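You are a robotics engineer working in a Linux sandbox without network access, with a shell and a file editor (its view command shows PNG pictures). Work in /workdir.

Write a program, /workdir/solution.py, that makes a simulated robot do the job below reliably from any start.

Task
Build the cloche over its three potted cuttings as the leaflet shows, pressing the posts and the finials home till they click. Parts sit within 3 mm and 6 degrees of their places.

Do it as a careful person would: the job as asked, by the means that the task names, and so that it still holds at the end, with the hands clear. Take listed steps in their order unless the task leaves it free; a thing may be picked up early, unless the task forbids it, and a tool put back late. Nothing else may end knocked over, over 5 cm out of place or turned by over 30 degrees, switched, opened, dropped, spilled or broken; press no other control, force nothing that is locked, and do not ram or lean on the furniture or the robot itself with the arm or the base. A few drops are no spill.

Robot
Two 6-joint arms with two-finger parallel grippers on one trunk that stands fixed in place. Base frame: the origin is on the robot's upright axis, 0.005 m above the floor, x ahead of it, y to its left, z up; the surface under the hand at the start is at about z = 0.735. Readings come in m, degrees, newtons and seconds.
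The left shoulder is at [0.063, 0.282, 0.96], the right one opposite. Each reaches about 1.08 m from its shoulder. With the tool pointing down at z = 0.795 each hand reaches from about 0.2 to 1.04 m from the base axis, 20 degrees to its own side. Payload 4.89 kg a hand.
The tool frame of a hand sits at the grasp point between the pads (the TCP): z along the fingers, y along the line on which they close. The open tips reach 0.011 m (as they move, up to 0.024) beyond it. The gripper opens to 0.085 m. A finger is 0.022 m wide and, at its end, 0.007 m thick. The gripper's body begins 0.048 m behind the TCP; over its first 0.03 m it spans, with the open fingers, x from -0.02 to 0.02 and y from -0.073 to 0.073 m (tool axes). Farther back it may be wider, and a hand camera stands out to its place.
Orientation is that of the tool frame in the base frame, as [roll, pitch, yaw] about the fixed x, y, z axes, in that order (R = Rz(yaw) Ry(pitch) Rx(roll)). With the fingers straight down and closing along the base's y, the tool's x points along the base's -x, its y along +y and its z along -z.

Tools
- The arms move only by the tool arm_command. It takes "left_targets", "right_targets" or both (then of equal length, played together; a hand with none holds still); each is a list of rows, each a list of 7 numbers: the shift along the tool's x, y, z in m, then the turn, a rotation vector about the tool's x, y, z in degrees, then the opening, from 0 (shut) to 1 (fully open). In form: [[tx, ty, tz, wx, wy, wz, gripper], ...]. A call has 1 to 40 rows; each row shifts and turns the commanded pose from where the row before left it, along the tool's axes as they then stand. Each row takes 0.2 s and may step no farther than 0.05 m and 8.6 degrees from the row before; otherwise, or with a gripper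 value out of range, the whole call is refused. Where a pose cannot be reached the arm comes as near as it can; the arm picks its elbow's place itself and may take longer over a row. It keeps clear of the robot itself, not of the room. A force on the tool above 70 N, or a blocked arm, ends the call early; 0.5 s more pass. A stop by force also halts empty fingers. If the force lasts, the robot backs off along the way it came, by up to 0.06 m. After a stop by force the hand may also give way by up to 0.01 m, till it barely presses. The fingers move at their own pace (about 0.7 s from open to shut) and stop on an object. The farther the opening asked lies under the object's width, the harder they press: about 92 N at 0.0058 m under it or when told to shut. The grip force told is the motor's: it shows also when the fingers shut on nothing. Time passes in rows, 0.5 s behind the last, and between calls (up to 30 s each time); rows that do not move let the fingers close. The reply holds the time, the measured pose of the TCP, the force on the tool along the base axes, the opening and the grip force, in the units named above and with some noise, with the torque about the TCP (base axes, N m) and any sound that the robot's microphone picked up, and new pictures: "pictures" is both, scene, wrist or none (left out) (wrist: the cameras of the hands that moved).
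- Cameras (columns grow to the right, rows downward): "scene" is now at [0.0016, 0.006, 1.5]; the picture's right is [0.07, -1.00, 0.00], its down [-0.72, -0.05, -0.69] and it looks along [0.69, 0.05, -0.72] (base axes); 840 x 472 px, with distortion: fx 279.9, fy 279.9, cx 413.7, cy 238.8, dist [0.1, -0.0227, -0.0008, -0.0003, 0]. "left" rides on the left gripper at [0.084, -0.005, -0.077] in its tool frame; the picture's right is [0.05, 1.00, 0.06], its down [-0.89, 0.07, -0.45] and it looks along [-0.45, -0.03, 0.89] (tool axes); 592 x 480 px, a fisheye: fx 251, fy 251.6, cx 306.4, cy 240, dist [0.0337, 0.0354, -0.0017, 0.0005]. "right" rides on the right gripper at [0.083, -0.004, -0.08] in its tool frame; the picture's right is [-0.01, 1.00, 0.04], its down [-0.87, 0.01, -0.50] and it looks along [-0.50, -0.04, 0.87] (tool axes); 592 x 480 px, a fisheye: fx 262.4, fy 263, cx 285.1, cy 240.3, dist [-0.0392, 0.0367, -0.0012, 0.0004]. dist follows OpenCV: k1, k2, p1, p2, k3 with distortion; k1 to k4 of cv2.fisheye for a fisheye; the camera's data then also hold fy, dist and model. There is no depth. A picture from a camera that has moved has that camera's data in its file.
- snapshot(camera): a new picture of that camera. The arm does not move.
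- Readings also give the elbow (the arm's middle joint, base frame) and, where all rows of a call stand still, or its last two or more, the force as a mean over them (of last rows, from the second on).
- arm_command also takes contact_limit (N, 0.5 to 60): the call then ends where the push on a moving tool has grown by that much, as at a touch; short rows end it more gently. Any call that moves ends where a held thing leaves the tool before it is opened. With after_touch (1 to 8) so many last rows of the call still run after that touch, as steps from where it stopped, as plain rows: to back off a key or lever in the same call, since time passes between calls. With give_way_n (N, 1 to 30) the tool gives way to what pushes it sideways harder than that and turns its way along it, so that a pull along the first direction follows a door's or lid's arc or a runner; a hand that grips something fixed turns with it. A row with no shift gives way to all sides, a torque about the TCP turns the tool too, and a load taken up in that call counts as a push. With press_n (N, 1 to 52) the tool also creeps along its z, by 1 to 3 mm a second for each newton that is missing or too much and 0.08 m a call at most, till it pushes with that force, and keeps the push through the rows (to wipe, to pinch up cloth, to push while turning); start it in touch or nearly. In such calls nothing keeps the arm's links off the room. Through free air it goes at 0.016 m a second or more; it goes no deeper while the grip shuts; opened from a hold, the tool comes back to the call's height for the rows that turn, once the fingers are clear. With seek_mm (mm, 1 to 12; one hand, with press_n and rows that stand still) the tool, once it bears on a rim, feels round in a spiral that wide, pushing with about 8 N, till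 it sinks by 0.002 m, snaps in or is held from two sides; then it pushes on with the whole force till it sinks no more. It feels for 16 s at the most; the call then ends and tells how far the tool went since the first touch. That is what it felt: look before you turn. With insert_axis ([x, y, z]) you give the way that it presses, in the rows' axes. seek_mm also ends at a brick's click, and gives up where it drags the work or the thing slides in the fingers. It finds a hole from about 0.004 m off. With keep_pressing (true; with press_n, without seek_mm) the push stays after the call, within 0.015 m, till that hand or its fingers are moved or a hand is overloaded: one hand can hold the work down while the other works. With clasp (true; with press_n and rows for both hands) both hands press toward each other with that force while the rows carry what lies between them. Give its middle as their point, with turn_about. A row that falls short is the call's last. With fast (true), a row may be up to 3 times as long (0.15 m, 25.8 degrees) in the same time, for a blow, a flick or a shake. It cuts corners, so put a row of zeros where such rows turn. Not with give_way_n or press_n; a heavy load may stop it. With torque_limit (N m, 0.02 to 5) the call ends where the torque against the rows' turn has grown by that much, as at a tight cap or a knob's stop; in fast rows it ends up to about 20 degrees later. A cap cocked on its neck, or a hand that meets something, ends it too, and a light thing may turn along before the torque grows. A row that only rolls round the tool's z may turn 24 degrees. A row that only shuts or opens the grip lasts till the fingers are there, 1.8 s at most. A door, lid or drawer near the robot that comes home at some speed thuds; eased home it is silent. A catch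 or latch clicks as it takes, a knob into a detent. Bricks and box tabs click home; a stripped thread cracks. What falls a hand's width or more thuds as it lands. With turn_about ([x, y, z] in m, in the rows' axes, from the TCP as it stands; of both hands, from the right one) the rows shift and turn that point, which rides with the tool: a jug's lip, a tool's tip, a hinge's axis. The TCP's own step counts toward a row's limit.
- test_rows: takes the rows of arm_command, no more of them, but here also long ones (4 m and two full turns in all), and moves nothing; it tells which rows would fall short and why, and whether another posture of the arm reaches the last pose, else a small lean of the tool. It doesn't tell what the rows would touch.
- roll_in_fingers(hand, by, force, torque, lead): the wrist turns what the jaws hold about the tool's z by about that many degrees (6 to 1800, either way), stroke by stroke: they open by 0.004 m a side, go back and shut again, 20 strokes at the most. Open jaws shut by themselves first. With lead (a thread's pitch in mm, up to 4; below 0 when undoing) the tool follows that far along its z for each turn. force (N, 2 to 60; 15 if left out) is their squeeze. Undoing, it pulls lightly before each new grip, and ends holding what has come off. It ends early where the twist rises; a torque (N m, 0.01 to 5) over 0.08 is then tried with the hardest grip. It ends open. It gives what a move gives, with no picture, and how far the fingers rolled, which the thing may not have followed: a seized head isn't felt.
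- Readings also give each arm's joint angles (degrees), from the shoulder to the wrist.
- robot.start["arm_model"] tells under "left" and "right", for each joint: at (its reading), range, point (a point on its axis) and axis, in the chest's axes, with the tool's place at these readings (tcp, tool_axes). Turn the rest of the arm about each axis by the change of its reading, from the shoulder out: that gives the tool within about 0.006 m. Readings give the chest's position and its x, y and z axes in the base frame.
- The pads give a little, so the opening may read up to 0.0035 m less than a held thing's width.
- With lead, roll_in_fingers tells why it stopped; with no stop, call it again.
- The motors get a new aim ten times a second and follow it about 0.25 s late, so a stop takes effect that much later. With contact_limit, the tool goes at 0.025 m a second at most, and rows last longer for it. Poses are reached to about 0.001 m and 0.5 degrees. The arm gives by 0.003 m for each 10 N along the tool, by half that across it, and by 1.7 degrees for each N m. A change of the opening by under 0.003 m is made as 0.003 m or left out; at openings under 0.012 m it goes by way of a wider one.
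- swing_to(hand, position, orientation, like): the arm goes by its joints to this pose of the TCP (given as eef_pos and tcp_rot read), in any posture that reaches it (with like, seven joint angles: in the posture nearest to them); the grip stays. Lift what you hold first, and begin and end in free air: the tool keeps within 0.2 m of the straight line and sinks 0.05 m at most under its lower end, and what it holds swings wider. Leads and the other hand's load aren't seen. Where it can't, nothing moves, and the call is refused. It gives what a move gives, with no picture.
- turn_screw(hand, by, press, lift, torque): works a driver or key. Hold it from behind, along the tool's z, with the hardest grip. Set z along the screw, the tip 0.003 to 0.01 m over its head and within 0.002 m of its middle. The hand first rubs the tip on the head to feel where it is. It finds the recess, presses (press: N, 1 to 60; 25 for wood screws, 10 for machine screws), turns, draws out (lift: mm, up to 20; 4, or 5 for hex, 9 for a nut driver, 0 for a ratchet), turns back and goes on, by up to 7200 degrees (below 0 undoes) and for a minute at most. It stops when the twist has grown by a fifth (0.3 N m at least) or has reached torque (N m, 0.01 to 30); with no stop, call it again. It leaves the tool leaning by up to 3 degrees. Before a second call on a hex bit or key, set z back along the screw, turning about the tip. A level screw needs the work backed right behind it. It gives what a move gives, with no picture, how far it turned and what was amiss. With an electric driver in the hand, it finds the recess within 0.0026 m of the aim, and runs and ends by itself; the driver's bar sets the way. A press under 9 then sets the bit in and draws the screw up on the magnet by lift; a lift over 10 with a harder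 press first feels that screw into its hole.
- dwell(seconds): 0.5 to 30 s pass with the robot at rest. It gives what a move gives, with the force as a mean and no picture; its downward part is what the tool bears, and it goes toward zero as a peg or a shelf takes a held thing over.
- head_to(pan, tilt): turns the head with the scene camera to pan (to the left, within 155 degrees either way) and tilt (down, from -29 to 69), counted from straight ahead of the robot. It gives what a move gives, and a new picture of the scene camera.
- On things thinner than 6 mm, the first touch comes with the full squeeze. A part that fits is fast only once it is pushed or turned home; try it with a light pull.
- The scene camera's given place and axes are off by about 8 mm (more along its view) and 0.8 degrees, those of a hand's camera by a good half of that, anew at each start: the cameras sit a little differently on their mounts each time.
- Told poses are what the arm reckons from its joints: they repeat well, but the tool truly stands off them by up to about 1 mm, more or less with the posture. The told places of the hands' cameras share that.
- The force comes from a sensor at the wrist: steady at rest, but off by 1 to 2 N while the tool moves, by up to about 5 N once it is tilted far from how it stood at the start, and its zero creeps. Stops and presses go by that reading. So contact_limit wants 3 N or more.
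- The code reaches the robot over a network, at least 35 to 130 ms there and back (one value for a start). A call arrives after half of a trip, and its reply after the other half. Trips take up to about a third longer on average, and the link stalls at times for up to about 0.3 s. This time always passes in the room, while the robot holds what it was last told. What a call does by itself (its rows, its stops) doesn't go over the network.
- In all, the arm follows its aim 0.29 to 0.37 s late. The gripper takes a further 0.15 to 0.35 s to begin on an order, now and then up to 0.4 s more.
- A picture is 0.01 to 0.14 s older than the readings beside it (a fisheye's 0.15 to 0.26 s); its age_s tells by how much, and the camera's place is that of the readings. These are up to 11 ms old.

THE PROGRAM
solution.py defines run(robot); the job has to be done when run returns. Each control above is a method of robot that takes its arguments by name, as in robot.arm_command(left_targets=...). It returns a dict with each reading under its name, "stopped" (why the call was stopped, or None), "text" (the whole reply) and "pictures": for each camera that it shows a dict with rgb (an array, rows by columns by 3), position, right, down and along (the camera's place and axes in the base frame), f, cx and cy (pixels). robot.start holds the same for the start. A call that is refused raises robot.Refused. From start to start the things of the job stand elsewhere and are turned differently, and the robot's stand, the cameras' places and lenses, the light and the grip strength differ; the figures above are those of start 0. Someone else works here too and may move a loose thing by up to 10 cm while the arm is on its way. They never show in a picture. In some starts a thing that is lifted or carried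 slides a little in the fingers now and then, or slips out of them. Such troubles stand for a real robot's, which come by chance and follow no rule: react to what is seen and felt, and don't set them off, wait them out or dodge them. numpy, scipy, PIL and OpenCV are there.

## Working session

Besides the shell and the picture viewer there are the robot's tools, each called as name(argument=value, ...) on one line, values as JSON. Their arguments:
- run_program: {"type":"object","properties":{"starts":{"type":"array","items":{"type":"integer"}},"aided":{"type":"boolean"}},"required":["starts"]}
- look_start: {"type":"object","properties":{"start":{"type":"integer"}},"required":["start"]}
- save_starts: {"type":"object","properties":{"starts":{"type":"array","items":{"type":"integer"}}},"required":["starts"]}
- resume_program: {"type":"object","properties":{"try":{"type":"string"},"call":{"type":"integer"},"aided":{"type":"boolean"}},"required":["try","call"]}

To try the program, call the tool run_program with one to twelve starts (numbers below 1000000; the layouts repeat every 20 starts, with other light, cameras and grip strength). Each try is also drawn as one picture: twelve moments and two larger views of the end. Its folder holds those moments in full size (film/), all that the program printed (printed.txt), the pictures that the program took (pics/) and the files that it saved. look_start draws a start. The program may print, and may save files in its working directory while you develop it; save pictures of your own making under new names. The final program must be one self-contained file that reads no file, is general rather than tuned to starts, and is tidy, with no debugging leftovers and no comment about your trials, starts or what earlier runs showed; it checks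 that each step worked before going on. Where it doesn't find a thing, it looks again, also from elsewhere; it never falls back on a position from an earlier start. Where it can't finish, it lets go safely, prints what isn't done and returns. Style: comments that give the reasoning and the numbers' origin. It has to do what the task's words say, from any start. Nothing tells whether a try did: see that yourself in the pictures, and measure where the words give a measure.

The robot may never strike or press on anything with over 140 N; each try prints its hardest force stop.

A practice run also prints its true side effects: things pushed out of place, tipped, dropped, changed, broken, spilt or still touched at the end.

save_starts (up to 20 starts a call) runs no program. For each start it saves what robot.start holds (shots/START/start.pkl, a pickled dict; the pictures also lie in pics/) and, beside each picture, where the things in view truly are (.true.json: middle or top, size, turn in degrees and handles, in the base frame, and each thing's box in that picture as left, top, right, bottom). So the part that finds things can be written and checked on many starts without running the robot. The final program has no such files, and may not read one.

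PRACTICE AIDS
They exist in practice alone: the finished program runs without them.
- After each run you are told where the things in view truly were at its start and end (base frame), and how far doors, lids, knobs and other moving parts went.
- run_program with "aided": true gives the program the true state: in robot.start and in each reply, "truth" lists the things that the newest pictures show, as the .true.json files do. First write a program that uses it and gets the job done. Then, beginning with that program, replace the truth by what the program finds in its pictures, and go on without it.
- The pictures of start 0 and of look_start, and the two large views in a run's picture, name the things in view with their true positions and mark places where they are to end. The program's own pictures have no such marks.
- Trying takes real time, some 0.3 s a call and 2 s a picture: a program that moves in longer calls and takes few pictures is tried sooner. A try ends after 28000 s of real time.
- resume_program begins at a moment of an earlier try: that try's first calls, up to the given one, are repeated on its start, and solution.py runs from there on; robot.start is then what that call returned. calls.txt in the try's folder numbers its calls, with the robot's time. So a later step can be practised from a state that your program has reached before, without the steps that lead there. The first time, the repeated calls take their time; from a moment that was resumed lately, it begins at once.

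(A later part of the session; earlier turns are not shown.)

```bash
cd /workdir && wc -l src/*.py && cat src/d_job.py
```

```text
   278 src/a_motion.py
   295 src/b_model.py
   228 src/c_find.py
   271 src/c_vision.py
   270 src/c_world.py
   701 src/d_job.py
  2043 total


# ---------------------------------------------------------------------------
# The job
# ---------------------------------------------------------------------------

STEPS = ("pot", "post", "short pane", "long pane", "frame", "roof", "finial")   # the leaflet's
MOVABLE = ("pot", "roof", "finial")     # what may be stood elsewhere for a better grip
HEADROOM = 0.04         # under whatever travels over the table; a load may slide by 20 mm
HOVER = 0.03            # over the mouth of a seat
LOOK_HEIGHT = 0.065     # over a grip: the part is then in full view ahead of the fingertips
SWAY = 0.006            # how far a pane in the stand leans out of a finger's way
SIDE_PUSH = 2.5         # N; more than friction gives under a light touch
MAX_PRESS = 58          # N; a push fit takes up to 49 N, and the arm stops at 70 N
EASY_STRETCH = 0.78     # shoulder to wrist, with some reach to spare
AWKWARD = 13            # cost; standing a finial up comes to 9.5 at its best
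PARK_X, PARK_Y = 0.28, 0.55     # where the idle hand waits, on its own side
CENTRED = 1.8 * MM      # the 3 mm that the job allows, less what the cameras may be off
PATIENCE = 9            # tries for one part; a fallen one may take four where all goes well


def excess(value, allowed):
    return max(0.0, value - allowed)


class Builder:
    def __init__(self, robot):
        self.hands = [Hand(robot, "left"), Hand(robot, "right")]
        self.world = World(robot, self.hands)
        self.may_slide = True       # the base is moved once at most, and only if need be
        self.failures = []          # (hand, pose) of the grips that did not work

    # Planning ---------------------------------------------------------------

    def cost(self, hand, pose, part, rise, opening=None):
        """How awkward it is to handle a part at this pose and so much above; inf if impossible."""
        world, (stretch, bend, roll) = self.world, hand.posture(shift(z=rise) @ pose)
        if stretch > MAX_STRETCH or abs(roll) > MAX_ROLL or abs(bend) > 60:
            return np.inf
        centres, radii = hand.spheres(pose, part.kind.opening if opening is None else opening)
        heights = centres[:, 2] - radii - world.table       # the fingertips may come close
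        gap = min(0.03, heights[(radii > 0.009) | (heights < -MM)].min(),
                  *(other.clearance(centres, radii) + SWAY * (other.carrier is world.pane_stand)
                    for other in world.others(part) if distance(other.pose, pose) < 0.55))
        # The other hand is parked; its open fingers and the room kept round them take 0.12 m.
        if gap < 0 or (radii - hand.sign * centres[:, 1]).max() > PARK_Y - 0.12:
            return np.inf
        failed = sum(other is hand and distance(tried, pose) < 0.02
                     and turn_between(tried, pose) < 40 for other, tried in self.failures)
        # The leaflet and the plants behind the kit and the fence beside the table are not
        # modelled, so the hand had better stay between the kit and the robot.
        astray = (excess((centres[:, 0] + radii).max(), world.far_edge - 0.03)
                  + excess((abs(centres[:, 1]) + radii).max(), 0.7)
                  + excess(-hand.sign * pose[1, 3], 0.2))
        return (0.02 / (gap + 0.002) + (excess(stretch, 0.76) + excess(0.3, stretch)) / 0.02
                + excess(abs(roll), 90) / 100 + abs(bend) / 60 + astray / 0.03
                + angle_between(pose[:3, 2], -UP) / 12 + 2 * failed ** 2)

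    def stretch(self, hand, part):
        return min(hand.posture(shift(z=part.kind.lift) @ part.pose @ grip)[0]
                   for grip in part.kind.grips)

    def plan(self, part, goals, grips=None):
        """The best (cost, hand, grip, goal) to take a part to one of these poses."""
        kind = part.kind
        picks = [(self.cost(hand, part.pose @ grip, part, kind.lift)
                  + turn_between(grip, kind.squared(grip)) / 4, hand, grip)
                 for hand in self.hands for grip in grips or part.grips()]
        best, known = (np.inf, None, None, None), {}
        for first, hand, grip in sorted(picks, key=lambda pick: pick[0]):
            if first >= best[0]:
                break
            for goal in goals:
                pose = goal @ kind.squared(grip)
                key = hand.side, tuple(pose.round(4).flat)
                if key not in known:
                    rise = kind.lift if part.is_fallen_pane() else kind.depth + 0.01
                    known[key] = self.cost(hand, pose, part, rise)
                if first + known[key] < best[0]:
                    best = first + known[key], hand, grip, goal
        return best

    def free_seats(self, kind):
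        """The seats on the base that are still empty, in all their ways round."""
        taken = [part.local for part in self.world.built() if part.kind is kind]
        return [seat @ way for seat in kind.seats for way in kind.turns
                if all(distance(seat, other) > 0.01 for other in taken)]

    def goals(self, part):
        return [self.world.base.pose @ seat for seat in self.free_seats(part.kind)]

    def plan_seat(self, part):
        return self.plan(part, self.goals(part))

    # Moving about -----------------------------------------------------------

    def go(self, hand, *corners, **options):
        """A move through free air."""
        stopped = hand.move(*corners, rest=1, **options)
        if not hand.is_at(hand.aim):
            hand.aim = hand.pose
        if stopped:
            raise Setback(f"the {hand.side} arm was stopped: {stopped}")

    def fly(self, hand, goal):
        """Goes up, over everything on the way, and down to this pose."""
        load = self.world.load(hand)
        hang, sweep = 0.03, 0.11
        if load is not None:
            corners = apply(load.local, load.kind.corners)
            hang = max(hang, *((-corners @ pose[2, :3]).max() for pose in (hand.aim, goal)))
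            sweep = max(sweep, norm(corners, axis=1).max() + 0.02)
        sweep += 0.3 * max(norm(pose[:2, 2]) for pose in (hand.aim, goal))      # a leaning wrist
        way = np.linspace(hand.aim[:2, 3], goal[:2, 3], 20)
        height = self.world.top_near(way, sweep) + hang + HEADROOM
        corners = [shift(z=0.01) @ hand.aim]
        if norm(way[0] - way[-1]) > 0.015 or turn_between(hand.aim, goal) > 10:
            ends = [hand.drawn_in(shift(z=excess(height, pose[2, 3])) @ pose)
                    for pose in (corners[0], goal)]
            corners = ends if norm((ends[0] - corners[0])[:2, 3]) < MM else corners + ends
        self.go(hand, *[corner for corner in corners if distance(corner, goal) > 3 * MM], goal)

    def park(self, hand):
        """Takes a hand back to its own side, out of the other's way."""
        home = shift(PARK_X, hand.sign * PARK_Y, self.world.table + 0.34) @ tool_axes()
        if distance(hand.aim, home) > 0.02:
            self.fly(hand, home)

    def travel(self, hand, goal):
        for other in self.hands:
            if other is not hand:
                self.park(other)
        self.fly(hand, goal)

    # Looking ----------------------------------------------------------------

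    def view_from(self, hand, pose):
        hand.opening = FULL_OPENING
        self.travel(hand, hand.drawn_in(pose, EASY_STRETCH))
        return self.world.look(hand)

    def overview(self, attempt):
        """Pictures of the whole table from above; each attempt looks from other places."""
        ahead, out, yaw = [(0, 0, 0), (0.1, 0.13, 25), (-0.1, 0.07, -25)][attempt % 3]
        return [self.view_from(hand, shift(x + ahead, (y + out) * hand.sign, self.world.table + 0.3)
                               @ tool_axes(yaw * hand.sign))
                for hand in self.hands
                for x, y in ((0.58, 0.36), (0.84, 0.34), (0.8, 0.06), (0.58, 0.06))]

    def views_over(self, hand, place, aside=0.0):
        """Two close pictures of a place, with the camera on either side of it."""
        above = shift(*place + 0.11 * UP) @ tool_axes(bearing(place - hand.shoulder))
        return [self.view_from(hand, above @ turn(z=yaw) @ shift(aside)) for yaw in (-80, 80)]

    def views_of_base(self):
        """Pictures of the base from all round, with the camera a quarter of a metre off."""
        middle, views = self.world.base.middle(), []
        for hand in self.hands[::-1]:
            for yaw, lean, tilt in ((0, 25, 0), (-100, 0, 0), (-50, 10, 20), (50, 10, -20),
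                                    (100, 0, 0), (155, 0, 0)):
                axes = (tool_axes(bearing(middle - hand.shoulder) + yaw * hand.sign, lean)
                        @ turn(x=tilt * hand.sign))
                views.append(self.view_from(hand, shift(*middle) @ axes
                                            @ shift(-0.01 if lean else -0.07, 0, -0.195)))
        return views

    def check(self, part, views):
        if not self.world.locate(part, views):
            raise Setback(f"the {part.name} is not where it was")

    def survey(self):
        """Measures the base, and by it the cameras; then finds the rest of the kit."""
        world = self.world
        for attempt in range(3):
            views = self.overview(attempt)
            poses = Plan(views, world.table, 1.0).candidates(world.base, [world.base])
            for pose in poses[:1 + attempt]:
                world.base.put(pose)
                if world.measure(self.views_of_base(), views):
                    world.take_stock(views)
                    for again in (1, 2):
                        if world.missing():
                            world.take_stock(self.overview(attempt + again))
                    return world.mark_out()
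        raise GiveUp("the base is not to be found")

    # Taking and setting parts -----------------------------------------------

    def pick(self, part, planner):
        """Takes a part as planner(part) says; returns the hand and the part's goal."""
        kind, world, failures = part.kind, self.world, self.failures
        for _ in range(3):
            _, hand, grip, goal = planner(part)
            if hand is None:
                raise Setback(f"no hand can take the {part.name} to its place")
            # In a single view, the edges of a pot's leaves may pass for those of its rim.
            is_tricky = part.is_astray() or part.name == "pot"
            views = self.views_over(hand, part.middle() + 0.06 * UP) if is_tricky else []
            hand.opening, planned = max(kind.opening, 0.06), part.pose
            self.travel(hand, hand.drawn_in(shift(*LOOK_HEIGHT * part.way_off(grip))
                                            @ planned @ grip))
            self.failures = failures + [(hand, planned @ grip)]     # until it has worked
            self.check(part, views + [world.look(hand)])
            # The plan holds if, in one of its ways round, the part is turned much as expected.
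            changes = [turn_between(planned, part.pose @ way) for way in kind.turns]
            if min(changes) < 15:
                part.local = part.local @ kind.turns[np.argmin(changes)]
                break
        else:
            raise Setback(f"it is unclear how the {part.name} lies")
        target, way_out = part.pose @ grip, part.way_off(grip)
        hand.opening = kind.opening
        self.go(hand, hand.drawn_in(shift(*0.05 * way_out) @ target), step=5 * MM)
        hand.move(target, step=4 * MM, contact_limit=5)
        if distance(hand.pose, target) > 3 * MM:
            raise Setback(f"the fingers met something on their way to the {part.name}")
        hand.set_opening(kind.shut)
        raised = shift(z=0.08 * part.is_fallen_pane())
        if part.is_fallen_pane():       # it can turn between the pads only as it is raised
            target = hand.drawn_in(raised @ target)
            self.go(hand, target, step=5 * MM)
        if not hand.grips(kind.width):
            width = hand.width
            hand.move(inv(raised) @ hand.aim, step=4 * MM, contact_limit=TOUCH)
            hand.set_opening(max(kind.opening, width + 0.01))
            raise Setback(f"the fingers shut to {width / MM:.1f} mm on the {part.name}")
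        self.failures = failures
        # The pads centre the part and square it to themselves; the rest stays as it was.
        miss = inv(hand.pose) @ target
        miss = shift(miss[0, 3], 0, miss[2, 3]) @ turn(y=turn_vector(miss)[1])
        stand = part.carrier
        part.put(hand.pose @ miss @ inv(kind.squared(grip)), hand)
        world.note_grip(part, hand)
        if stand is not None and stand.name == "pane stand":
            self.slide_stand(hand, part, stand)
        part.haunts, part.is_laid_handy = [(inv(raised) @ part.pose, stand)], False
        self.go(hand, shift(*kind.lift * way_out) @ hand.aim, step=10 * MM)
        return hand, goal

    def lower(self, hand, part, goal, depth):
        """Lowers the held part by feel into a seat of this depth; tells whether it got there.

        A push from the side means that it has found the opening, and the tool yields.
        Without one it stands on a rim, and the tool circles, wider each time.
        """
        def height():
            return part.pose[2, 3] - goal[2, 3]

        hand.tare()
        radii = [3.0 * MM, 2.4 * MM, 1.8 * MM, 1.3 * MM, 0.8 * MM]
        for attempt in range(12):
            before = height()
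            # Slowly at the seat's mouth and near its bottom, faster in between.
            if not (hand.sink(8 * MM, 1.5 * MM) or hand.sink(excess(height(), 4 * MM), 5 * MM, 6)):
                hand.sink(15 * MM, 1.5 * MM)
            dbg('touch', part.name, height() / MM)
            if not hand.grips(part.kind.width):
                raise Setback(f"the {part.name} has slipped out of the fingers")
            if height() > 3 * MM and attempt % 4 == 0:
                self.world.note_slide(part, self.world.look(hand))
            # A slide in the fingers that is too small to see makes a part seem to stop short.
            is_in = height() < min(0.6 * depth, 0.025) and before - height() < 3 * MM
            if height() < 3 * MM or is_in and attempt >= 2:
                return True
            level, middle, touched = hand.aim, part.pose[:3, 3], height()
            bearing_down = shift(z=-2 * MM) @ level
            hand.move(bearing_down, rest=2)
            before = height()
            dbg('  bear', before / MM, hand.push(), hand.twist(middle))
            if touched - before < 1.3 * MM and norm(hand.push()[:2]) < SIDE_PUSH:
                if not radii:
                    break
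                radius = radii.pop()
                circles = [shift(radius * np.cos(a), radius * np.sin(a))
                           @ swivel(middle, 0.4 * radius / MM * np.sin(1.5 * a)) @ bearing_down
                           for a in np.arange(1, 17) * np.pi / 4]
< truncated lines 284-418 >
...ay[-1] @ inv(base.pose) @ hand.aim
            dbg('OFFSET', (way[-1] - base.pose)[:2, 3] * 1e3, turn_vector(way[-1] @ inv(base.pose)))
            if abs(hand.posture(goal)[2]) < MAX_ROLL and hand.posture(goal)[0] < MAX_STRETCH:
                self.go(hand, *[pose @ inv(base.pose) @ hand.aim for pose in way[1:]], step=6 * MM)
                hand.relax()
                base.put(way[-1])
                self.may_slide = False

    def slide_stand(self, hand, pane, stand):
        """Draws the stand nearer by the pane just gripped, if another in it is out of reach.

        Where the pane leant in its slot, the pads have dragged the stand under it. That is
        undone, so that the stand stays within the 5 cm that a thing may be out of its place.
        """
        start, pitch = hand.aim, PANE_PITCH * self.world.scale * MM
        dragged = ((inv(stand.pose) @ pane.pose)[1, 3] % pitch - pitch / 2) * stand.pose[:2, 1]
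        worst = max((self.stretch(hand, part) for part in self.world.loose()
                     if part.carrier is stand), default=0)
        nearer = min(worst - 0.792, 0.04) if worst > MAX_STRETCH - 3 * MM else 0
        way = nearer * unit(hand.shoulder[:2] - start[:2, 3]) - dragged
        dbg('dragged', dragged / MM)
        if norm(way) > 4 * MM:
            hand.move(hand.drawn_in(shift(*way) @ start), step=3 * MM, contact_limit=12)
            hand.relax()
            dbg('STAND', way / MM, (hand.pose - start)[:2, 3] / MM, hand.force)
            stand.put(shift(*dragged + (hand.pose - start)[:2, 3]) @ stand.pose)

    def crowding(self, poses, room):
        """The finials that would have less room than this beside the base at any of these poses."""
        bases = [Part(self.world.base.kind, pose) for pose in poses]
        return [part for part in self.world.loose() if part.name == "finial"
                and any(base.clearance(part.middle()[None], room) < 0 for base in bases)]

    def handy_places(self, part, way):
        """The free places from which a part gets to its seat best.

        They lie well off the base's way, and well inside the table's edges in case it falls.
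        """
        grip = part.kind.grips[0]
        onward = [min(50, *(self.cost(hand, way[-1] @ seat @ grip, part, HOVER)
                            for seat in self.free_seats(part.kind))) for hand in self.hands]

        def price(place):
            return (min(self.cost(hand, place @ grip, part, HOVER) + more
                        for hand, more in zip(self.hands, onward))
                    + excess(0.26, min(distance(place, pose) for pose in way)) / 0.01
                    + excess(part.kind.height / 2, self.world.room(part, place)) / 0.002
                    + excess(self.world.beyond_ground(place[:3, 3]), -0.1) / 0.02)

        places = sorted(self.world.free_places(part), key=price)[:6]
        return [place @ turn(z=yaw) for place in places for yaw in range(0, 360, 30)
                if price(place) < price(places[0]) + 3]

    def move_over(self, part, places, grips=None):
        hand, goal = self.pick(part, lambda _: self.plan(part, places, grips))
        if not self.bring_down(hand, part, goal):
            raise Setback(f"the {part.name} cannot be set down")
        self.let_go(hand, part, goal)

    def lay_handy(self, part, way):
        """Puts a part where a hand has room to lean over it; tells whether that could be done."""
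        def price(pose):
            return min(self.cost(hand, pose @ grip, part, LOOK_HEIGHT)
                       for hand in self.hands for grip in part.kind.lying_grips([45])[1:])

        grips, attitude = part.shifting_grips(), shift() if part.is_upright() else part.kind.lying
        places = [place @ attitude for place in self.handy_places(part, way)
                  if self.world.room(part, place @ attitude) > 0.015]
        if not part.is_upright():
            places = sorted(places, key=price)[:8]
        is_possible = self.plan(part, places, grips)[0] < np.inf
        if is_possible:
            self.move_over(part, places, grips)
        part.is_laid_handy = True
        return is_possible

    def way_out(self, part):
        """The short, clear slide by which a part gains most in room and in reach."""
        def worth(way):
            gaps = [self.world.room(part, shift(*t * way) @ part.pose) for t in np.arange(5) / 4]
            above = shift(*part.middle() + way + HOVER * UP) @ tool_axes()
            strain = excess(min(hand.posture(above)[0] for hand in self.hands), EASY_STRETCH)
            return gaps[-1] - 3 * strain if min(gaps) > min(gaps[0], 0.02) - 3 * MM else -np.inf

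        return max((length * turn(z=yaw)[:3, 0] for length in (0, 0.01, 0.02, 0.04, 0.06)
                    for yaw in range(0, 360, 15)), key=worth)

    def draw_out(self, part):
        """Draws a part that no hand can take out of its tight spot, or to within reach."""
        kind, way, tips = part.kind, self.way_out(part), shift(z=tip_reach(0))
        if part.name == "roof":     # the open fingers go astride its handle, leaning sideways
            opening, ends = kind.opening, [part.pose @ grip @ tips @ turn(x=tilt)
                                           for grip in kind.grips for tilt in (-20, 20)]
        else:                       # the shut fingertips bear on it
            top = shift(*part.middle() + kind.width / 2 * UP)
            opening, ends = 0, [top @ tool_axes(yaw, lean)
                                for yaw in range(0, 360, 15) for lean in (0, 20, 40)]
        touches = [(hand, end @ inv(tips)) for hand in self.hands for end in ends]
        costs = [max(self.cost(hand, shift(*t * way) @ pose, part, HOVER, opening) for t in (0, 1))
                 for hand, pose in touches]
        would_crush = part.name == "pot" and part.is_upright()
        if min(costs) == np.inf or not way.any() or would_crush:
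            raise Setback(f"no hand can get at the {part.name}")
        hand, pose = touches[np.argmin(costs)]
        hand.opening = opening
        self.travel(hand, shift(z=HOVER) @ pose)
        if hand.sink(HOVER + 3 * MM, 2 * MM):
            hand.move(shift(z=-8 * GIVE_ALONG) @ hand.aim)      # 8 N, ten times a post's weight
        dbg('DRAW', way / MM, hand.force, (hand.pose - pose)[:3, 3] / MM, angle_between(pose[:3, 2], -UP))
        hand.move(shift(*way) @ hand.aim, step=4 * MM, contact_limit=15)
        dbg('DRAWN', hand.force, (hand.pose - pose)[:3, 3] / MM)
        part.put(shift(*(hand.pose - pose)[:2, 3]) @ part.pose)
        self.go(hand, shift(z=HOVER) @ hand.aim, hand.drawn_in(shift(z=LOOK_HEIGHT) @ hand.aim))
        self.check(part, [self.world.look(hand)])

    def rack(self, pane):
        """Stands a fallen pane in a free slot, on whichever edge suits the grip."""
        world, stand, upended = self.world, self.world.pane_stand, pane.kind.tumbled(x=180)
        slots = [slot @ way @ end for slot in world.slots() if world.has_space(pane, slot)
                 for way in pane.kind.turns for end in (shift(), upended)]
        hand, goal = self.pick(pane, lambda _: self.plan(pane, slots))
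        if goal[2, 2] < 0:
            pane.local, goal = pane.local @ upended, goal @ upended
        slot = inv(stand.pose) @ goal
        if not any(self.set_in(hand, pane, stand, slot) for _ in range(2)):
            raise Setback(f"the {pane.name} does not go into its stand")
        self.let_go(hand, pane, stand.pose @ slot, stand)

    def retrieve(self, part):
        """Deals with a part that lies or is hard to take; if need be, it is moved first.

        A post or a pot goes straight into its seat. A pane is stood in its stand and a finial
        on the table, since only a grip from above can put them home.
        """
        if part.name in PANE_LENGTHS:
            return self.rack(part)
        way, is_finial = [self.world.base.pose], part.name == "finial"
        goals = self.handy_places(part, way) if is_finial else self.goals(part)
        cost = self.plan(part, goals)[0]
        dbg('stand cost', part.name, cost)
        if cost > AWKWARD and not part.is_laid_handy and self.lay_handy(part, way):
            return
        if cost == np.inf:
            part.is_laid_handy = False
            self.draw_out(part)
        elif is_finial:
            self.move_over(part, goals)
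        else:
            self.install(part)

    # The steps --------------------------------------------------------------

    def install(self, part):
        world, base = self.world, self.world.base
        _, hand, _, goal = self.plan_seat(part)
        if part.name in COVERS and hand is not None:
            # It will hide its seat from the camera, so the hand looks at that first.
            self.check(base, self.views_over(hand, goal[:3, 3]))
        hand, goal = self.pick(part, self.plan_seat)
        seat = inv(base.pose) @ goal
        attempts = 1 if part.name in COVERS else 2
        if not any(self.set_in(hand, part, base, seat) for _ in range(attempts)):
            raise Setback(f"the {part.name} does not go home")
        if part.name == "post":
            self.slide_base(hand)
        self.let_go(hand, part, base.pose @ seat, base)
        top = np.r_[part.pose[:2, 3], max(other.corners()[:, 2].max() for other in world.built())]
        if not (world.shows_seated(part, [world.look(hand)])
                or world.shows_seated(part, self.views_over(hand, top))):
            part.haunts = [(part.pose, base)]
            part.put(NOWHERE)
            raise Setback(f"the {part.name} does not show in its seat")

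    def centre_roof(self):
        """Tells whether the roof sits in the middle; if not, eases it there without lifting it.

        It has play in the frame, as that has on the posts, and pressing the finials shifts both.
        """
        world = self.world
        roof = next(part for part in world.built() if part.name == "roof")
        kind, (_, hand, grip, _) = roof.kind, self.plan(roof, [roof.pose])
        if hand is None:
            raise Setback("no hand can get at the roof")
        views = self.views_over(hand, roof.middle(), 0.08)
        self.check(world.base, views)
        seat = world.roof_seat(roof, views)
        misses = apply(inv(seat) @ roof.pose, kind.feet) - kind.feet
        dbg('ROOF', misses[:, :2].ravel() / MM, _roof(views[0], seat))
        if norm(misses, axis=1).max() < CENTRED:
            return True
        # The pads centre the handle across and square it; along it, the hand has to move it.
        target = seat @ shift(misses[0, 0]) @ grip
        hand.opening = kind.opening
        self.travel(hand, hand.drawn_in(shift(z=HOVER) @ target))
        if hand.move(target, step=4 * MM, contact_limit=5):
            raise Setback("the fingers met something on their way to the roof")
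        hand.settle(target, apply(inv(grip), kind.feet), kind.play)
        hand.set_opening(kind.shut)
        if hand.grips(kind.width) and abs(misses[0, 0]) > CENTRED / 2:
            hand.move(seat @ grip)
        dbg('NUDGED', hand.width / MM, (inv(seat) @ hand.pose @ inv(grip))[:3, 3] / MM, hand.force, angle_between(grip[:3, 2], -UP))
        self.let_go(hand, roof, roof.pose, world.base)
        return False

    def put_back(self):
        """Frees the hands after a setback: what they still hold goes back where it came from."""
        for hand in self.hands:
            part = self.world.load(hand)
            hand.aim = hand.pose
            hand.play([hand.aim] * 3)
            if part is not None and hand.grips(part.kind.width):
                self.bring_down(hand, part, part.haunts[0][0])
                self.let_go(hand, part, *part.haunts[0])
            elif part is not None:
                self.let_go(hand, part, NOWHERE)

    def advance(self, name):
        """Does the next thing that this step of the leaflet needs."""
        parts = [part for part in self.world.loose() if part.name == name]
        if not parts or not self.world.base.is_found():
            raise Setback(f"the {'base' if parts else name} is not to be seen")
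        costs = {part: self.plan_seat(part)[0] for part in parts if part.is_upright()}
        ready = [part for part in costs if costs[part] < np.inf or name not in MOVABLE]
        # A fallen part goes first if it can be taken, since the next may come to stand in the way.
        fallen = [part for part in parts if part.is_astray() and part not in ready
                  and self.plan(part, [part.pose], part.shifting_grips())[0] < np.inf]
        way = self.base_way() if name == "post" else []
        # Once the posts stand, the open gripper needs 75 mm beside them.
        crowded = [finial for finial in self.crowding(way, 0.075) if not finial.is_laid_handy]
        if crowded:
            self.lay_handy(crowded[0], way)
        elif ready and not fallen:
            self.install(min(ready, key=costs.get))
        else:
            self.retrieve((fallen or parts)[0])

    def persist(self, step):
        """Repeats a step till it tells that it is done; maps the table anew after each setback."""
        setbacks, trouble = 0, None
        for _ in range(PATIENCE):
            try:
                if trouble is not None:
                    self.put_back()
                    self.world.take_stock(self.overview(setbacks - 1))
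                    trouble = None
                if step():
                    return
            except Setback as setback:
                print(f"Setback: {setback}.")
                setbacks, trouble = setbacks + 1, setback
        raise GiveUp(trouble or "a part does not get to its place")

    def add(self, name):
        """Builds one more part of this name in."""
        done = len(self.world.built())

        def step():
            if len(self.world.built()) == done:     # else it has slipped into its seat
                self.advance(name)
            return len(self.world.built()) > done

        self.persist(step)

    def build(self):
        self.survey()
        for name in STEPS:
            while self.free_seats(self.world.kit[name]):
                self.add(name)
        self.persist(self.centre_roof)

    def finish(self):
        """Leaves the hands empty and clear of the work, and tells what is not done."""
        try:
            self.put_back()
            for hand in self.hands:
                self.park(hand)
        except (Setback, self.world.robot.Refused) as reason:
            print(f"The hands could not be cleared: {reason}.")
        left = [part.name for part in self.world.parts
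                if part.kind.seats and part.carrier is not self.world.base]
        print("Not built in: " + ", ".join(sorted(left, key=STEPS.index)) + "." if left
              else "The cloche is built.")


def run(robot):
    builder = Builder(robot)
    try:
        builder.build()
    except (GiveUp, Setback, robot.Refused) as reason:
        print(f"Giving up: {reason}.")
    builder.finish()
```

```bash
cd /workdir && sed -n 280,420p src/d_job.py
```

```text
                    hand.move(shift(z=MM) @ level)
                    continue
            push, twist = hand.push()[:2], hand.twist(middle)
            aside = push * GIVE_ACROSS + unit(push) * 0.5 * MM * (norm(push) > 1.5)
            yaw = np.clip(3 * twist, -0.5, 0.5) * (abs(twist) > 0.12)
            hand.move(shift(*aside, 2 * MM) @ swivel(middle, yaw) @ hand.aim)
        hand.relax()
        return False

    def press(self, hand):
        """Pushes down harder and harder till the part clicks; tells whether it did."""
        def clicked():
            return any(word in sound for sound in hand.sounds for word in ("snap", "click"))

        start = hand.pose
        for _ in range(14):
            push = hand.push()
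            dbg('  push', push, (hand.pose - start)[:3, 3] / MM, hand.sounds)
            # A click is 1.3 mm deep; a tool that sinks twice as far is sliding along the part.
            if clicked() or push[2] > MAX_PRESS - 2 or (start - hand.pose)[2, 3] > 2.5 * MM:
                break
            # The arm does not give evenly; that shows as a push or a drift to the side.
            aside = push[:2] * GIVE_ACROSS + (start - hand.pose)[:2, 3]
            more = min(12, MAX_PRESS - push[2]) * GIVE_ALONG
            if hand.move(shift(*aside, -more) @ hand.aim, rest=2):
                break
        hand.relax()
        return clicked()

    def press_on_top(self, hand, part, goal):
        """Where the grip is too weak to press by, the shut fingers' ends press on the part's top.

        Tells whether it clicked. The hand ends up holding the part as before.
        """
        kind, held = part.kind, shift(z=(goal - part.pose)[2, 3]) @ hand.aim
        top = apply(held @ part.local, UP * (kind.height + 8 * MM))
        # Leaning by over 20 degrees, the fingers' ends would slide off.
        lean, axis = angle_between(held[:3, 2], -UP), unit(np.cross(UP, held[:3, 2]))
        steeper = turn(*excess(lean, 20) * axis) @ held
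        above = make_pose(top, steeper[:3, :3]) @ shift(z=-tip_reach(0))
        hand.set_opening(kind.opening)
        self.go(hand, above, step=10 * MM)
        hand.set_opening(0)
        hand.tare()
        has_clicked = hand.sink(11 * MM, 1.5 * MM) and self.press(hand)
        self.go(hand, above)
        hand.set_opening(kind.opening)
        hand.move(held, step=4 * MM, contact_limit=TOUCH)
        hand.set_opening(kind.shut)
        dbg('TOP', has_clicked, hand.width / MM)
        return has_clicked

    def set_in(self, hand, part, holder, seat):
        """Puts the held part home in a seat of the base or a stand; tells whether that worked."""
        kind, world = part.kind, self.world
        depth = kind.depth if holder is world.base else kind.lift

        def tool_at(height):
            return hand.drawn_in(shift(z=depth + height) @ holder.pose @ seat @ inv(part.local),
                                 MAX_STRETCH + 3 * MM)

        self.travel(hand, tool_at(HOVER))
        view = world.look(hand)
        world.note_slide(part, view)
        if part.name not in COVERS:
            self.check(holder, [view])
        self.go(hand, shift(z=excess(hand.aim[2, 3], tool_at(HOVER)[2, 3])) @ tool_at(HOVER))
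        if hand.move(tool_at(3 * MM), step=4 * MM, contact_limit=TOUCH):
            self.go(hand, shift(z=4 * MM) @ hand.aim)
        else:
            hand.settle(tool_at(3 * MM), apply(part.local, kind.feet), kind.play)
        hand.sounds.clear()
        goal = holder.pose @ seat
        part.haunts[1:] = [(goal, None if kind.clicks else holder)]
        return (self.lower(hand, part, goal, depth)
                and (not kind.clicks or self.press(hand) or self.press_on_top(hand, part, goal)))

    def let_go(self, hand, part, pose, carrier=None):
        hand.set_opening(part.kind.opening)
        part.put(pose, carrier)
        self.go(hand, hand.drawn_in(shift(z=LOOK_HEIGHT) @ hand.aim), step=20 * MM)

    def bring_down(self, hand, part, pose):
        """Takes the held part down to the table or into its stand; tells whether it got there."""
        above = shift(z=part.kind.lift) @ pose @ inv(part.local)
        self.travel(hand, hand.drawn_in(shift(z=HOVER) @ above))
        hand.move(above, step=4 * MM, contact_limit=TOUCH)
        is_down = self.lower(hand, part, pose, part.kind.lift)
        hand.relax()
        return is_down

    # Bringing things within reach -------------------------------------------

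    def base_way(self):
        """The poses of the shortest clear slide that brings the base's seats within easy reach."""
        world, base = self.world, self.world.base
        if not self.may_slide:
            return [base.pose]
        needs = {(part.kind, tuple(hand for hand in self.hands if self.stretch(hand, part) < 0.79)
                  if part.name != "finial" else ()) for part in world.loose()}

        def strain(pose):
            return max((min(hand.posture(shift(z=kind.depth) @ pose @ seat @ kind.grips[0])[0]
                            for hand in able or self.hands)
                        for kind, able in needs for seat in kind.seats), default=0)

        def way(x, y, yaw):
            return [shift(t * x, t * y) @ base.pose @ turn(z=t * yaw) for t in np.linspace(0, 1, 6)]

        def gaps(poses):
            """To each other thing, and to where the table may end. Finials can be moved aside."""
            rim = np.vstack([apply(pose, base.kind.edges[:, 0] * [1, 1, 0.4]) for pose in poses])
            return np.array([part.clearance(rim, 0) for part in world.others(base)
                             if part.carrier is None and part.name != "finial"]
                            + [0.035 - world.beyond_ground(rim)])

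        best, allowed = [base.pose], np.minimum(gaps([base.pose]), 0.025) - 3 * MM
        least = 10 * excess(strain(base.pose), EASY_STRETCH) - 0.05
        slides = np.mgrid[-0.2:0.001:0.01, -0.14:0.141:0.02, -24:25:12].reshape(3, -1).T
        for length, slide in sorted(zip(norm(slides * [1, 1, 0.003], axis=1), slides.tolist())):
            if length < least:
                poses = way(*slide)
                price = length + 10 * excess(strain(poses[-1]), EASY_STRETCH)
                if price < least and np.all(gaps(poses) >= allowed):
                    best, least = poses, price
        return best

    def slide_base(self, hand):
        """Draws the base nearer by the post that the hand has just clicked into it."""
        base, way = self.world.base, self.base_way()
        if len(way) > 1 and not self.crowding(way, 0.04):
            goal = way[-1] @ inv(base.pose) @ hand.aim
            dbg('OFFSET', (way[-1] - base.pose)[:2, 3] * 1e3, turn_vector(way[-1] @ inv(base.pose)))
            if abs(hand.posture(goal)[2]) < MAX_ROLL and hand.posture(goal)[0] < MAX_STRETCH:
                self.go(hand, *[pose @ inv(base.pose) @ hand.aim for pose in way[1:]], step=6 * MM)
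                hand.relax()
                base.put(way[-1])
                self.may_slide = False

    def slide_stand(self, hand, pane, stand):
        """Draws the stand nearer by the pane just gripped, if another in it is out of reach.
```

```bash
cd /workdir && cat src/c_world.py; cat dev/roofviews.py; cat mk.sh
```

```text
# ---------------------------------------------------------------------------
# Keeping track of the parts
# ---------------------------------------------------------------------------

SEEN = 0.42     # agreement: a part in its place gives 0.45 to 0.85, the bare table 0.15 to 0.35


class World:
    """Where the parts are, as far as the cameras and the hands have told."""

    def __init__(self, robot, hands):
        self.robot, self.hands = robot, hands
        self.table = 0.74       # to within 15 mm, till the base has been measured
        self.borders, self.far_edge = np.zeros((1, 3)), np.inf      # see mark_out
        self.unpack(1.0)

    def unpack(self, scale):
        """Lists the kit at this scale, with nothing found yet."""
        self.scale, self.kit = scale, make_kit(scale)
        names = ["base", "post stand", "pane stand", "frame", "roof"] + 3 * ["pot"] + 2 * ["finial"]
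        self.parts = [Part(self.kit[name], NOWHERE) for name in names]
        self.base, post_stand, self.pane_stand = self.parts[:3]
        for hole, slot, pane in zip(ROW, self.slots(), np.repeat([*PANE_LENGTHS], 2)):
            in_hole = shift(*np.multiply((hole * POST_PITCH, 0, POST_FLOOR), scale * MM))
            self.parts += [Part(self.kit["post"], in_hole, post_stand),
                           Part(self.kit[pane], inv(NOWHERE) @ slot, self.pane_stand)]

    def slots(self):
        """The poses that panes have in their stand."""
        size = self.scale * MM
        return [self.pane_stand.pose @ shift(0, slot * PANE_PITCH * size, PANE_FLOOR * size)
                for slot in ROW]

    def others(self, part=None):
        return [other for other in self.parts if other is not part and other.is_found()]

    def built(self):
        return [part for part in self.parts if part.carrier is self.base]

    def loose(self):
        return [part for part in self.others()
                if part.kind.seats and part.carrier not in (self.base, *self.hands)]

    def missing(self):
        return [part for part in self.parts if part.carrier is None and not part.is_found()]

    def load(self, hand):
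        return next((part for part in self.parts if part.carrier is hand), None)

    def top_near(self, way, sweep):
        """The height of what stands near a way; at least a post's, as things may be moved."""
        corners = np.vstack([part.corners() for part in self.parts
                             if part.carrier not in self.hands])
        near = norm(corners[:, None, :2] - way, axis=2).min(1) < sweep + 0.1
        return corners[near, 2].max(initial=self.table + 0.14)

    def mark_out(self):
        """Notes the ground that the kit takes up: that much is surely table."""
        corners = np.vstack([part.corners() for part in self.others()])[:, :2]
        self.borders, self.far_edge = ConvexHull(corners).equations, corners[:, 0].max()

    def beyond_ground(self, points):
        return (points[..., :2] @ self.borders[:, :2].T + self.borders[:, 2]).max()

    def free_places(self, part):
        """Places on the table with room all round."""
        places = plan_points(self.table + 0.01, 16).reshape(-1, 1, 3)
        return [shift(*place[0, :2], self.table) for place in places
                if self.beyond_ground(place) < -0.015 and self.is_vacant(place, part, 0.04)]

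    def room(self, part, pose):
        """The gap round a part at this pose, to other things and to where the table may end."""
        points = Part(part.kind, pose).outline()
        return min(0.035 - self.beyond_ground(points),
                   *(other.clearance(points, 0) for other in self.others(part)))

    # Looking ----------------------------------------------------------------

    def look(self, hand):
        return View(self.robot.snapshot(camera=hand.side)["pictures"][hand.side], hand)

    def is_vacant(self, points, part, margin):
        return all(other.clearance(points, margin) > 0 for other in self.others(part))

    def has_space(self, part, pose):
        """Whether the part's middle would be in no other at this pose, nor next to its like."""
        middle, stuff = [Part(part.kind, pose).middle()], part.kind.solids[0].stuff
        return all(other.clearance(middle, 6 * MM * (other.kind.solids[0].stuff == stuff)) > -2 * MM
                   for other in self.others(part))

    def is_plausible(self, part, found):
        """Whether a fit with this agreement has not merely laid the part over something else."""
        if part.name == "finial":
            return self.is_vacant(part.corners(), part, -3 * MM)
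        # A bare rectangle that may lie any way gets half its edges from whatever is square.
        if part.is_fallen_pane() and (found < 0.52
                                      or not self.is_vacant(part.outline(), part, -6 * MM)):
            return False
        # Far off the kit's ground there is no table, and too few views to tell a chance likeness.
        return not part.haunts or (self.has_space(part, part.pose)
                                   and self.beyond_ground(part.middle()) < 0.2)

    def variants(self, part, pose, carrier):
        """The ways in which a part may stand or lie at about this pose."""
        kind = part.kind
        if part.name == "post" and pose[2, 2] > 0.7:    # the stand's holes are round
            return [pose @ turn(z=yaw) for yaw in (0, -30, 30)]
        if part.name == "post":
            return [pose, pose @ kind.tumbled(x=180)]
        if part.name == "short pane" and carrier is None:       # it is nearly square
            return [pose, pose @ kind.tumbled(y=90)]
        if part.name == "finial" and pose[2, 3] < self.table + 0.02:
            place = shift(*Part(kind, pose).middle()[:2], self.table)
            return ([place, place @ kind.tumbled(x=180)]
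                    + [place @ turn(z=yaw) @ kind.lying for yaw in range(0, 360, 30)])
        return [pose]

    def askew(self, part, place):
        """How a fallen part may rest at this place: also on something, wholly or with one end."""
        level, slopes = [place], []
        if part.name == "pot":      # it shows by its leaves, 20 mm from its middle
            level += [place @ turn(z=yaw) @ shift(-0.02) @ part.kind.lying
                      for yaw in range(0, 360, 30)]
        elif part.name in COVERS:
            slopes = [(10 * a, 7 * b) for a, b in SIDES]
        elif place[2, 2] < 0.7:
            slopes = [(0, -12), (0, 12)]
        # The base and the stands are all about 23 mm high.
        return (level + [shift(z=0.023) @ pose for pose in level]
                + [shift(z=0.013) @ place @ part.kind.tumbled(*slope) for slope in slopes])

    def leeway(self, part, span, views):
        """How far a fit may move a part. A single view tells neither a height nor a tilt."""
        is_round = len(part.kind.turns) > 4 and abs(part.pose[2, 2]) > 0.7
        lean = 8 * (part.is_astray() and len(views) > 1 and part.carrier is not self.base)
        free = lean * (part.carrier is None)        # in a stand it can only lean
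        return span, span, free, lean, free, 0 if is_round else 16

    def best_fit(self, part, places, views, span):
        """Fits a part near each (pose, carrier) and leaves it at the best; tells if it was seen."""
        contents = [other for other in self.parts if other.carrier is part is not self.base]

        def state():
            return [(piece, piece.local, piece.carrier) for piece in [part] + contents]

        def restore(saved):
            for piece, local, carrier in saved:
                piece.local, piece.carrier = local, carrier

        best, start = SEEN, state()
        winner = start
        for place, carrier in places:
            near = sorted(views, key=lambda view: distance(view.tool, place))[:4]
            for pose in self.variants(part, place, carrier):
                restore(start)
                part.put(pose, carrier)
                fit(part, near, self.others(), self.leeway(part, span, near))
                for piece in contents:
                    self.locate(piece, near)
                if part is self.pane_stand:
                    self.fit_slots(contents, near)
                found = agreement(part, near, self.others())
                if found > best and self.is_plausible(part, found):
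                    best, winner = found, state()
        restore(winner)
        return best > SEEN

    def fit_slots(self, panes, views):
        """Fits the stand alone, under these panes; they may lean, and so mislead about it."""
        poses = [pane.pose for pane in panes]
        fit(self.pane_stand, views, [part for part in self.others() if part not in panes],
            (11, 11, 0, 0, 0, 3))
        for pane, pose in zip(panes, poses):
            pane.put(pose, self.pane_stand)

    def locate(self, part, views):
        """Corrects a part's pose by these views; tells whether it is still there."""
        # In mm. What lies may have rolled, and a pane's top leans by up to 9 mm in the stand.
        span = 14 if not part.is_upright() else 11 if part.name in PANE_LENGTHS else 7
        return self.best_fit(part, [(part.pose, part.carrier)], views, span)

    def guesses(self, part, plan):
        """Where a missing part may be, as groups of (pose, carrier); the likeliest group first."""
        if part.name in PANE_LENGTHS:
            yield part.haunts + [(slot @ shift(x), self.pane_stand) for slot in self.slots()
                                 for x in (0, -0.016, 0.016, -0.032, 0.032)]
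            yield [(pose, None) for pose in plan.fallen_panes(part, self.others())]
            return
        groups = [self.askew(part, place) if part.is_astray() else [place]
                  for place in plan.candidates(part, landmarks(part, self.parts))
                  if self.has_space(part, place)]
        if part is self.base:
            groups += [[place @ turn(z=180)] for place, in groups]
        if part.name == "post":     # it may lean in a hole
            groups += [[shift(z=0.007) @ pose @ turn(z=way) @ turn(x=16)]
                       for pose, _ in part.haunts if pose[2, 2] > 0.7 for way in range(0, 360, 45)]
        # A small outline fits any clutter, so for small parts the clearest colour goes first.
        for group in groups if groups and part.name in ("pot", "finial") else [sum(groups, [])]:
            yield part.haunts + [(pose, None) for pose in group]

    def seek(self, part, plan):
        """Looks for a missing part where it was lost, and wherever the plan shows signs of it."""
        for group in self.guesses(part, plan):
            places = [place for place in group if self.has_space(part, place[0])]
            if self.best_fit(part, places, plan.views, 9):
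                self.locate(part, plan.views)
                break

    def take_stock(self, views):
        """Checks all that stands on the table, and seeks what is not surely where it was."""
        for part in self.others():
            if part.carrier is None and (part.name == "finial" or not self.locate(part, views)):
                part.put(NOWHERE)
        plan = Plan(views, self.table, self.scale)
        for part in self.missing():
            self.seek(part, plan)
        for part in self.loose():       # a falling part may have knocked another in its stand
            if part.carrier is not None and not self.locate(part, views):
                part.haunts = [(part.pose, part.carrier)]
                self.seek(part, plan)

    def measure(self, views, overview):
        """Takes the cameras' mounts, the table's height and the kit's scale from the base.

        Tells whether that worked, which it does only if this is the base and it lay still.
        """
        scale, pose = calibrate(self.base, views, overview, self.hands), self.base.pose
        self.unpack(scale)
        self.base.put(pose)
        if np.percentile([agreement(self.base, [view], [self.base]) for view in views], 20) > SEEN:
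            self.table = pose[2, 3]
            return True
        for hand in self.hands:
            hand.mount = np.zeros(6)
        self.unpack(1.0)
        return False

    def note_grip(self, part, hand):
        """Corrects a part's pose in the hand, so that the camera's errors cancel at its seat."""
        is_wide = len(part.kind.feet) > 1
        fit(part, [self.look(hand)], self.others(),
            (2 * is_wide, 1.5, 0, 0.7, 0, 1.5 * is_wide), hand.pose)

    def note_slide(self, part, view):
        """Sees whether the held part has slid down; one view tells that only where it is plain."""
        pose = part.pose
        level = shift(*view.tool[:3, 3]) @ turn(z=bearing(view.tool[:3, 1]) - 90)
        as_taken = fit(part, [view], self.others(), (1, 1, 1.5, 0, 1, 0), level)
        part.put(shift(z=-13 * MM) @ pose, part.carrier)
        as_slid = fit(part, [view], self.others(), (1, 1, 11, 0, 1, 0), level)
        if as_slid > max(SEEN, as_taken + 0.09):
            pose = shift(z=(part.pose - pose)[2, 3]) @ pose
        part.put(pose, part.carrier)

    def shows_seated(self, part, views):
        """Whether these views show a part on the base within the 3 mm that the job allows."""
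        self.locate(self.base, views)
        seat = part.local
        found = fit(part, views, self.others(), (2.5, 2.5, 2.5, 0, 0, 0))
        part.local = seat
        return found > SEEN

    def roof_seat(self, roof, views):
        """Where the roof belongs, by the base's own edges; else the roof stands for the base."""
        bare = Part(self.base.kind, self.base.pose)
        if fit(bare, views, self.others(self.base) + [bare], (4, 4, 0, 0, 0, 2)) < SEEN:
            raise Setback("the base does not show under the roof")
        return bare.pose @ roof.local

# practice only: more views of the finished cloche, and the centring step three times over
_centre, _rounds = Builder.centre_roof, [0]
def _centring(b):
    global CENTRED
    _rounds[0] += 1
    roof = next(p for p in b.world.built() if p.name == 'roof')
    if _rounds[0] == 1:
        hand = b.plan(roof, [roof.pose])[1]
        above = shift(*roof.middle() + 0.11 * UP) @ tool_axes(bearing(roof.middle() - hand.shoulder))
        dbg('EXTRA', len(LOG))
        for yaw in (-135, -90, -45, 0, 45, 90, 135):
            for aside in (0, 0.05, 0.1): b.view_from(hand, above @ turn(z=yaw) @ shift(aside))
    class _Never(float):
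        def __gt__(s, o): return False
        __array_priority__ = 100
        __array_ufunc__ = None
    CENTRED = _Never(1.8 * MM) if _rounds[0] < 4 else 1.8 * MM
    return _centre(b)
Builder.centre_roof = _centring
#!/bin/bash
cd /workdir
cat src/a_motion.py src/b_model.py src/c_vision.py src/c_find.py src/c_world.py src/d_job.py > /tmp/all.py
if [ "$1" = debug ]; then cat /tmp/all.py dev/debug.py > solution.py; else grep -v '^ *dbg(' /tmp/all.py > solution.py; fi
python -m py_compile solution.py && wc -l solution.py
```

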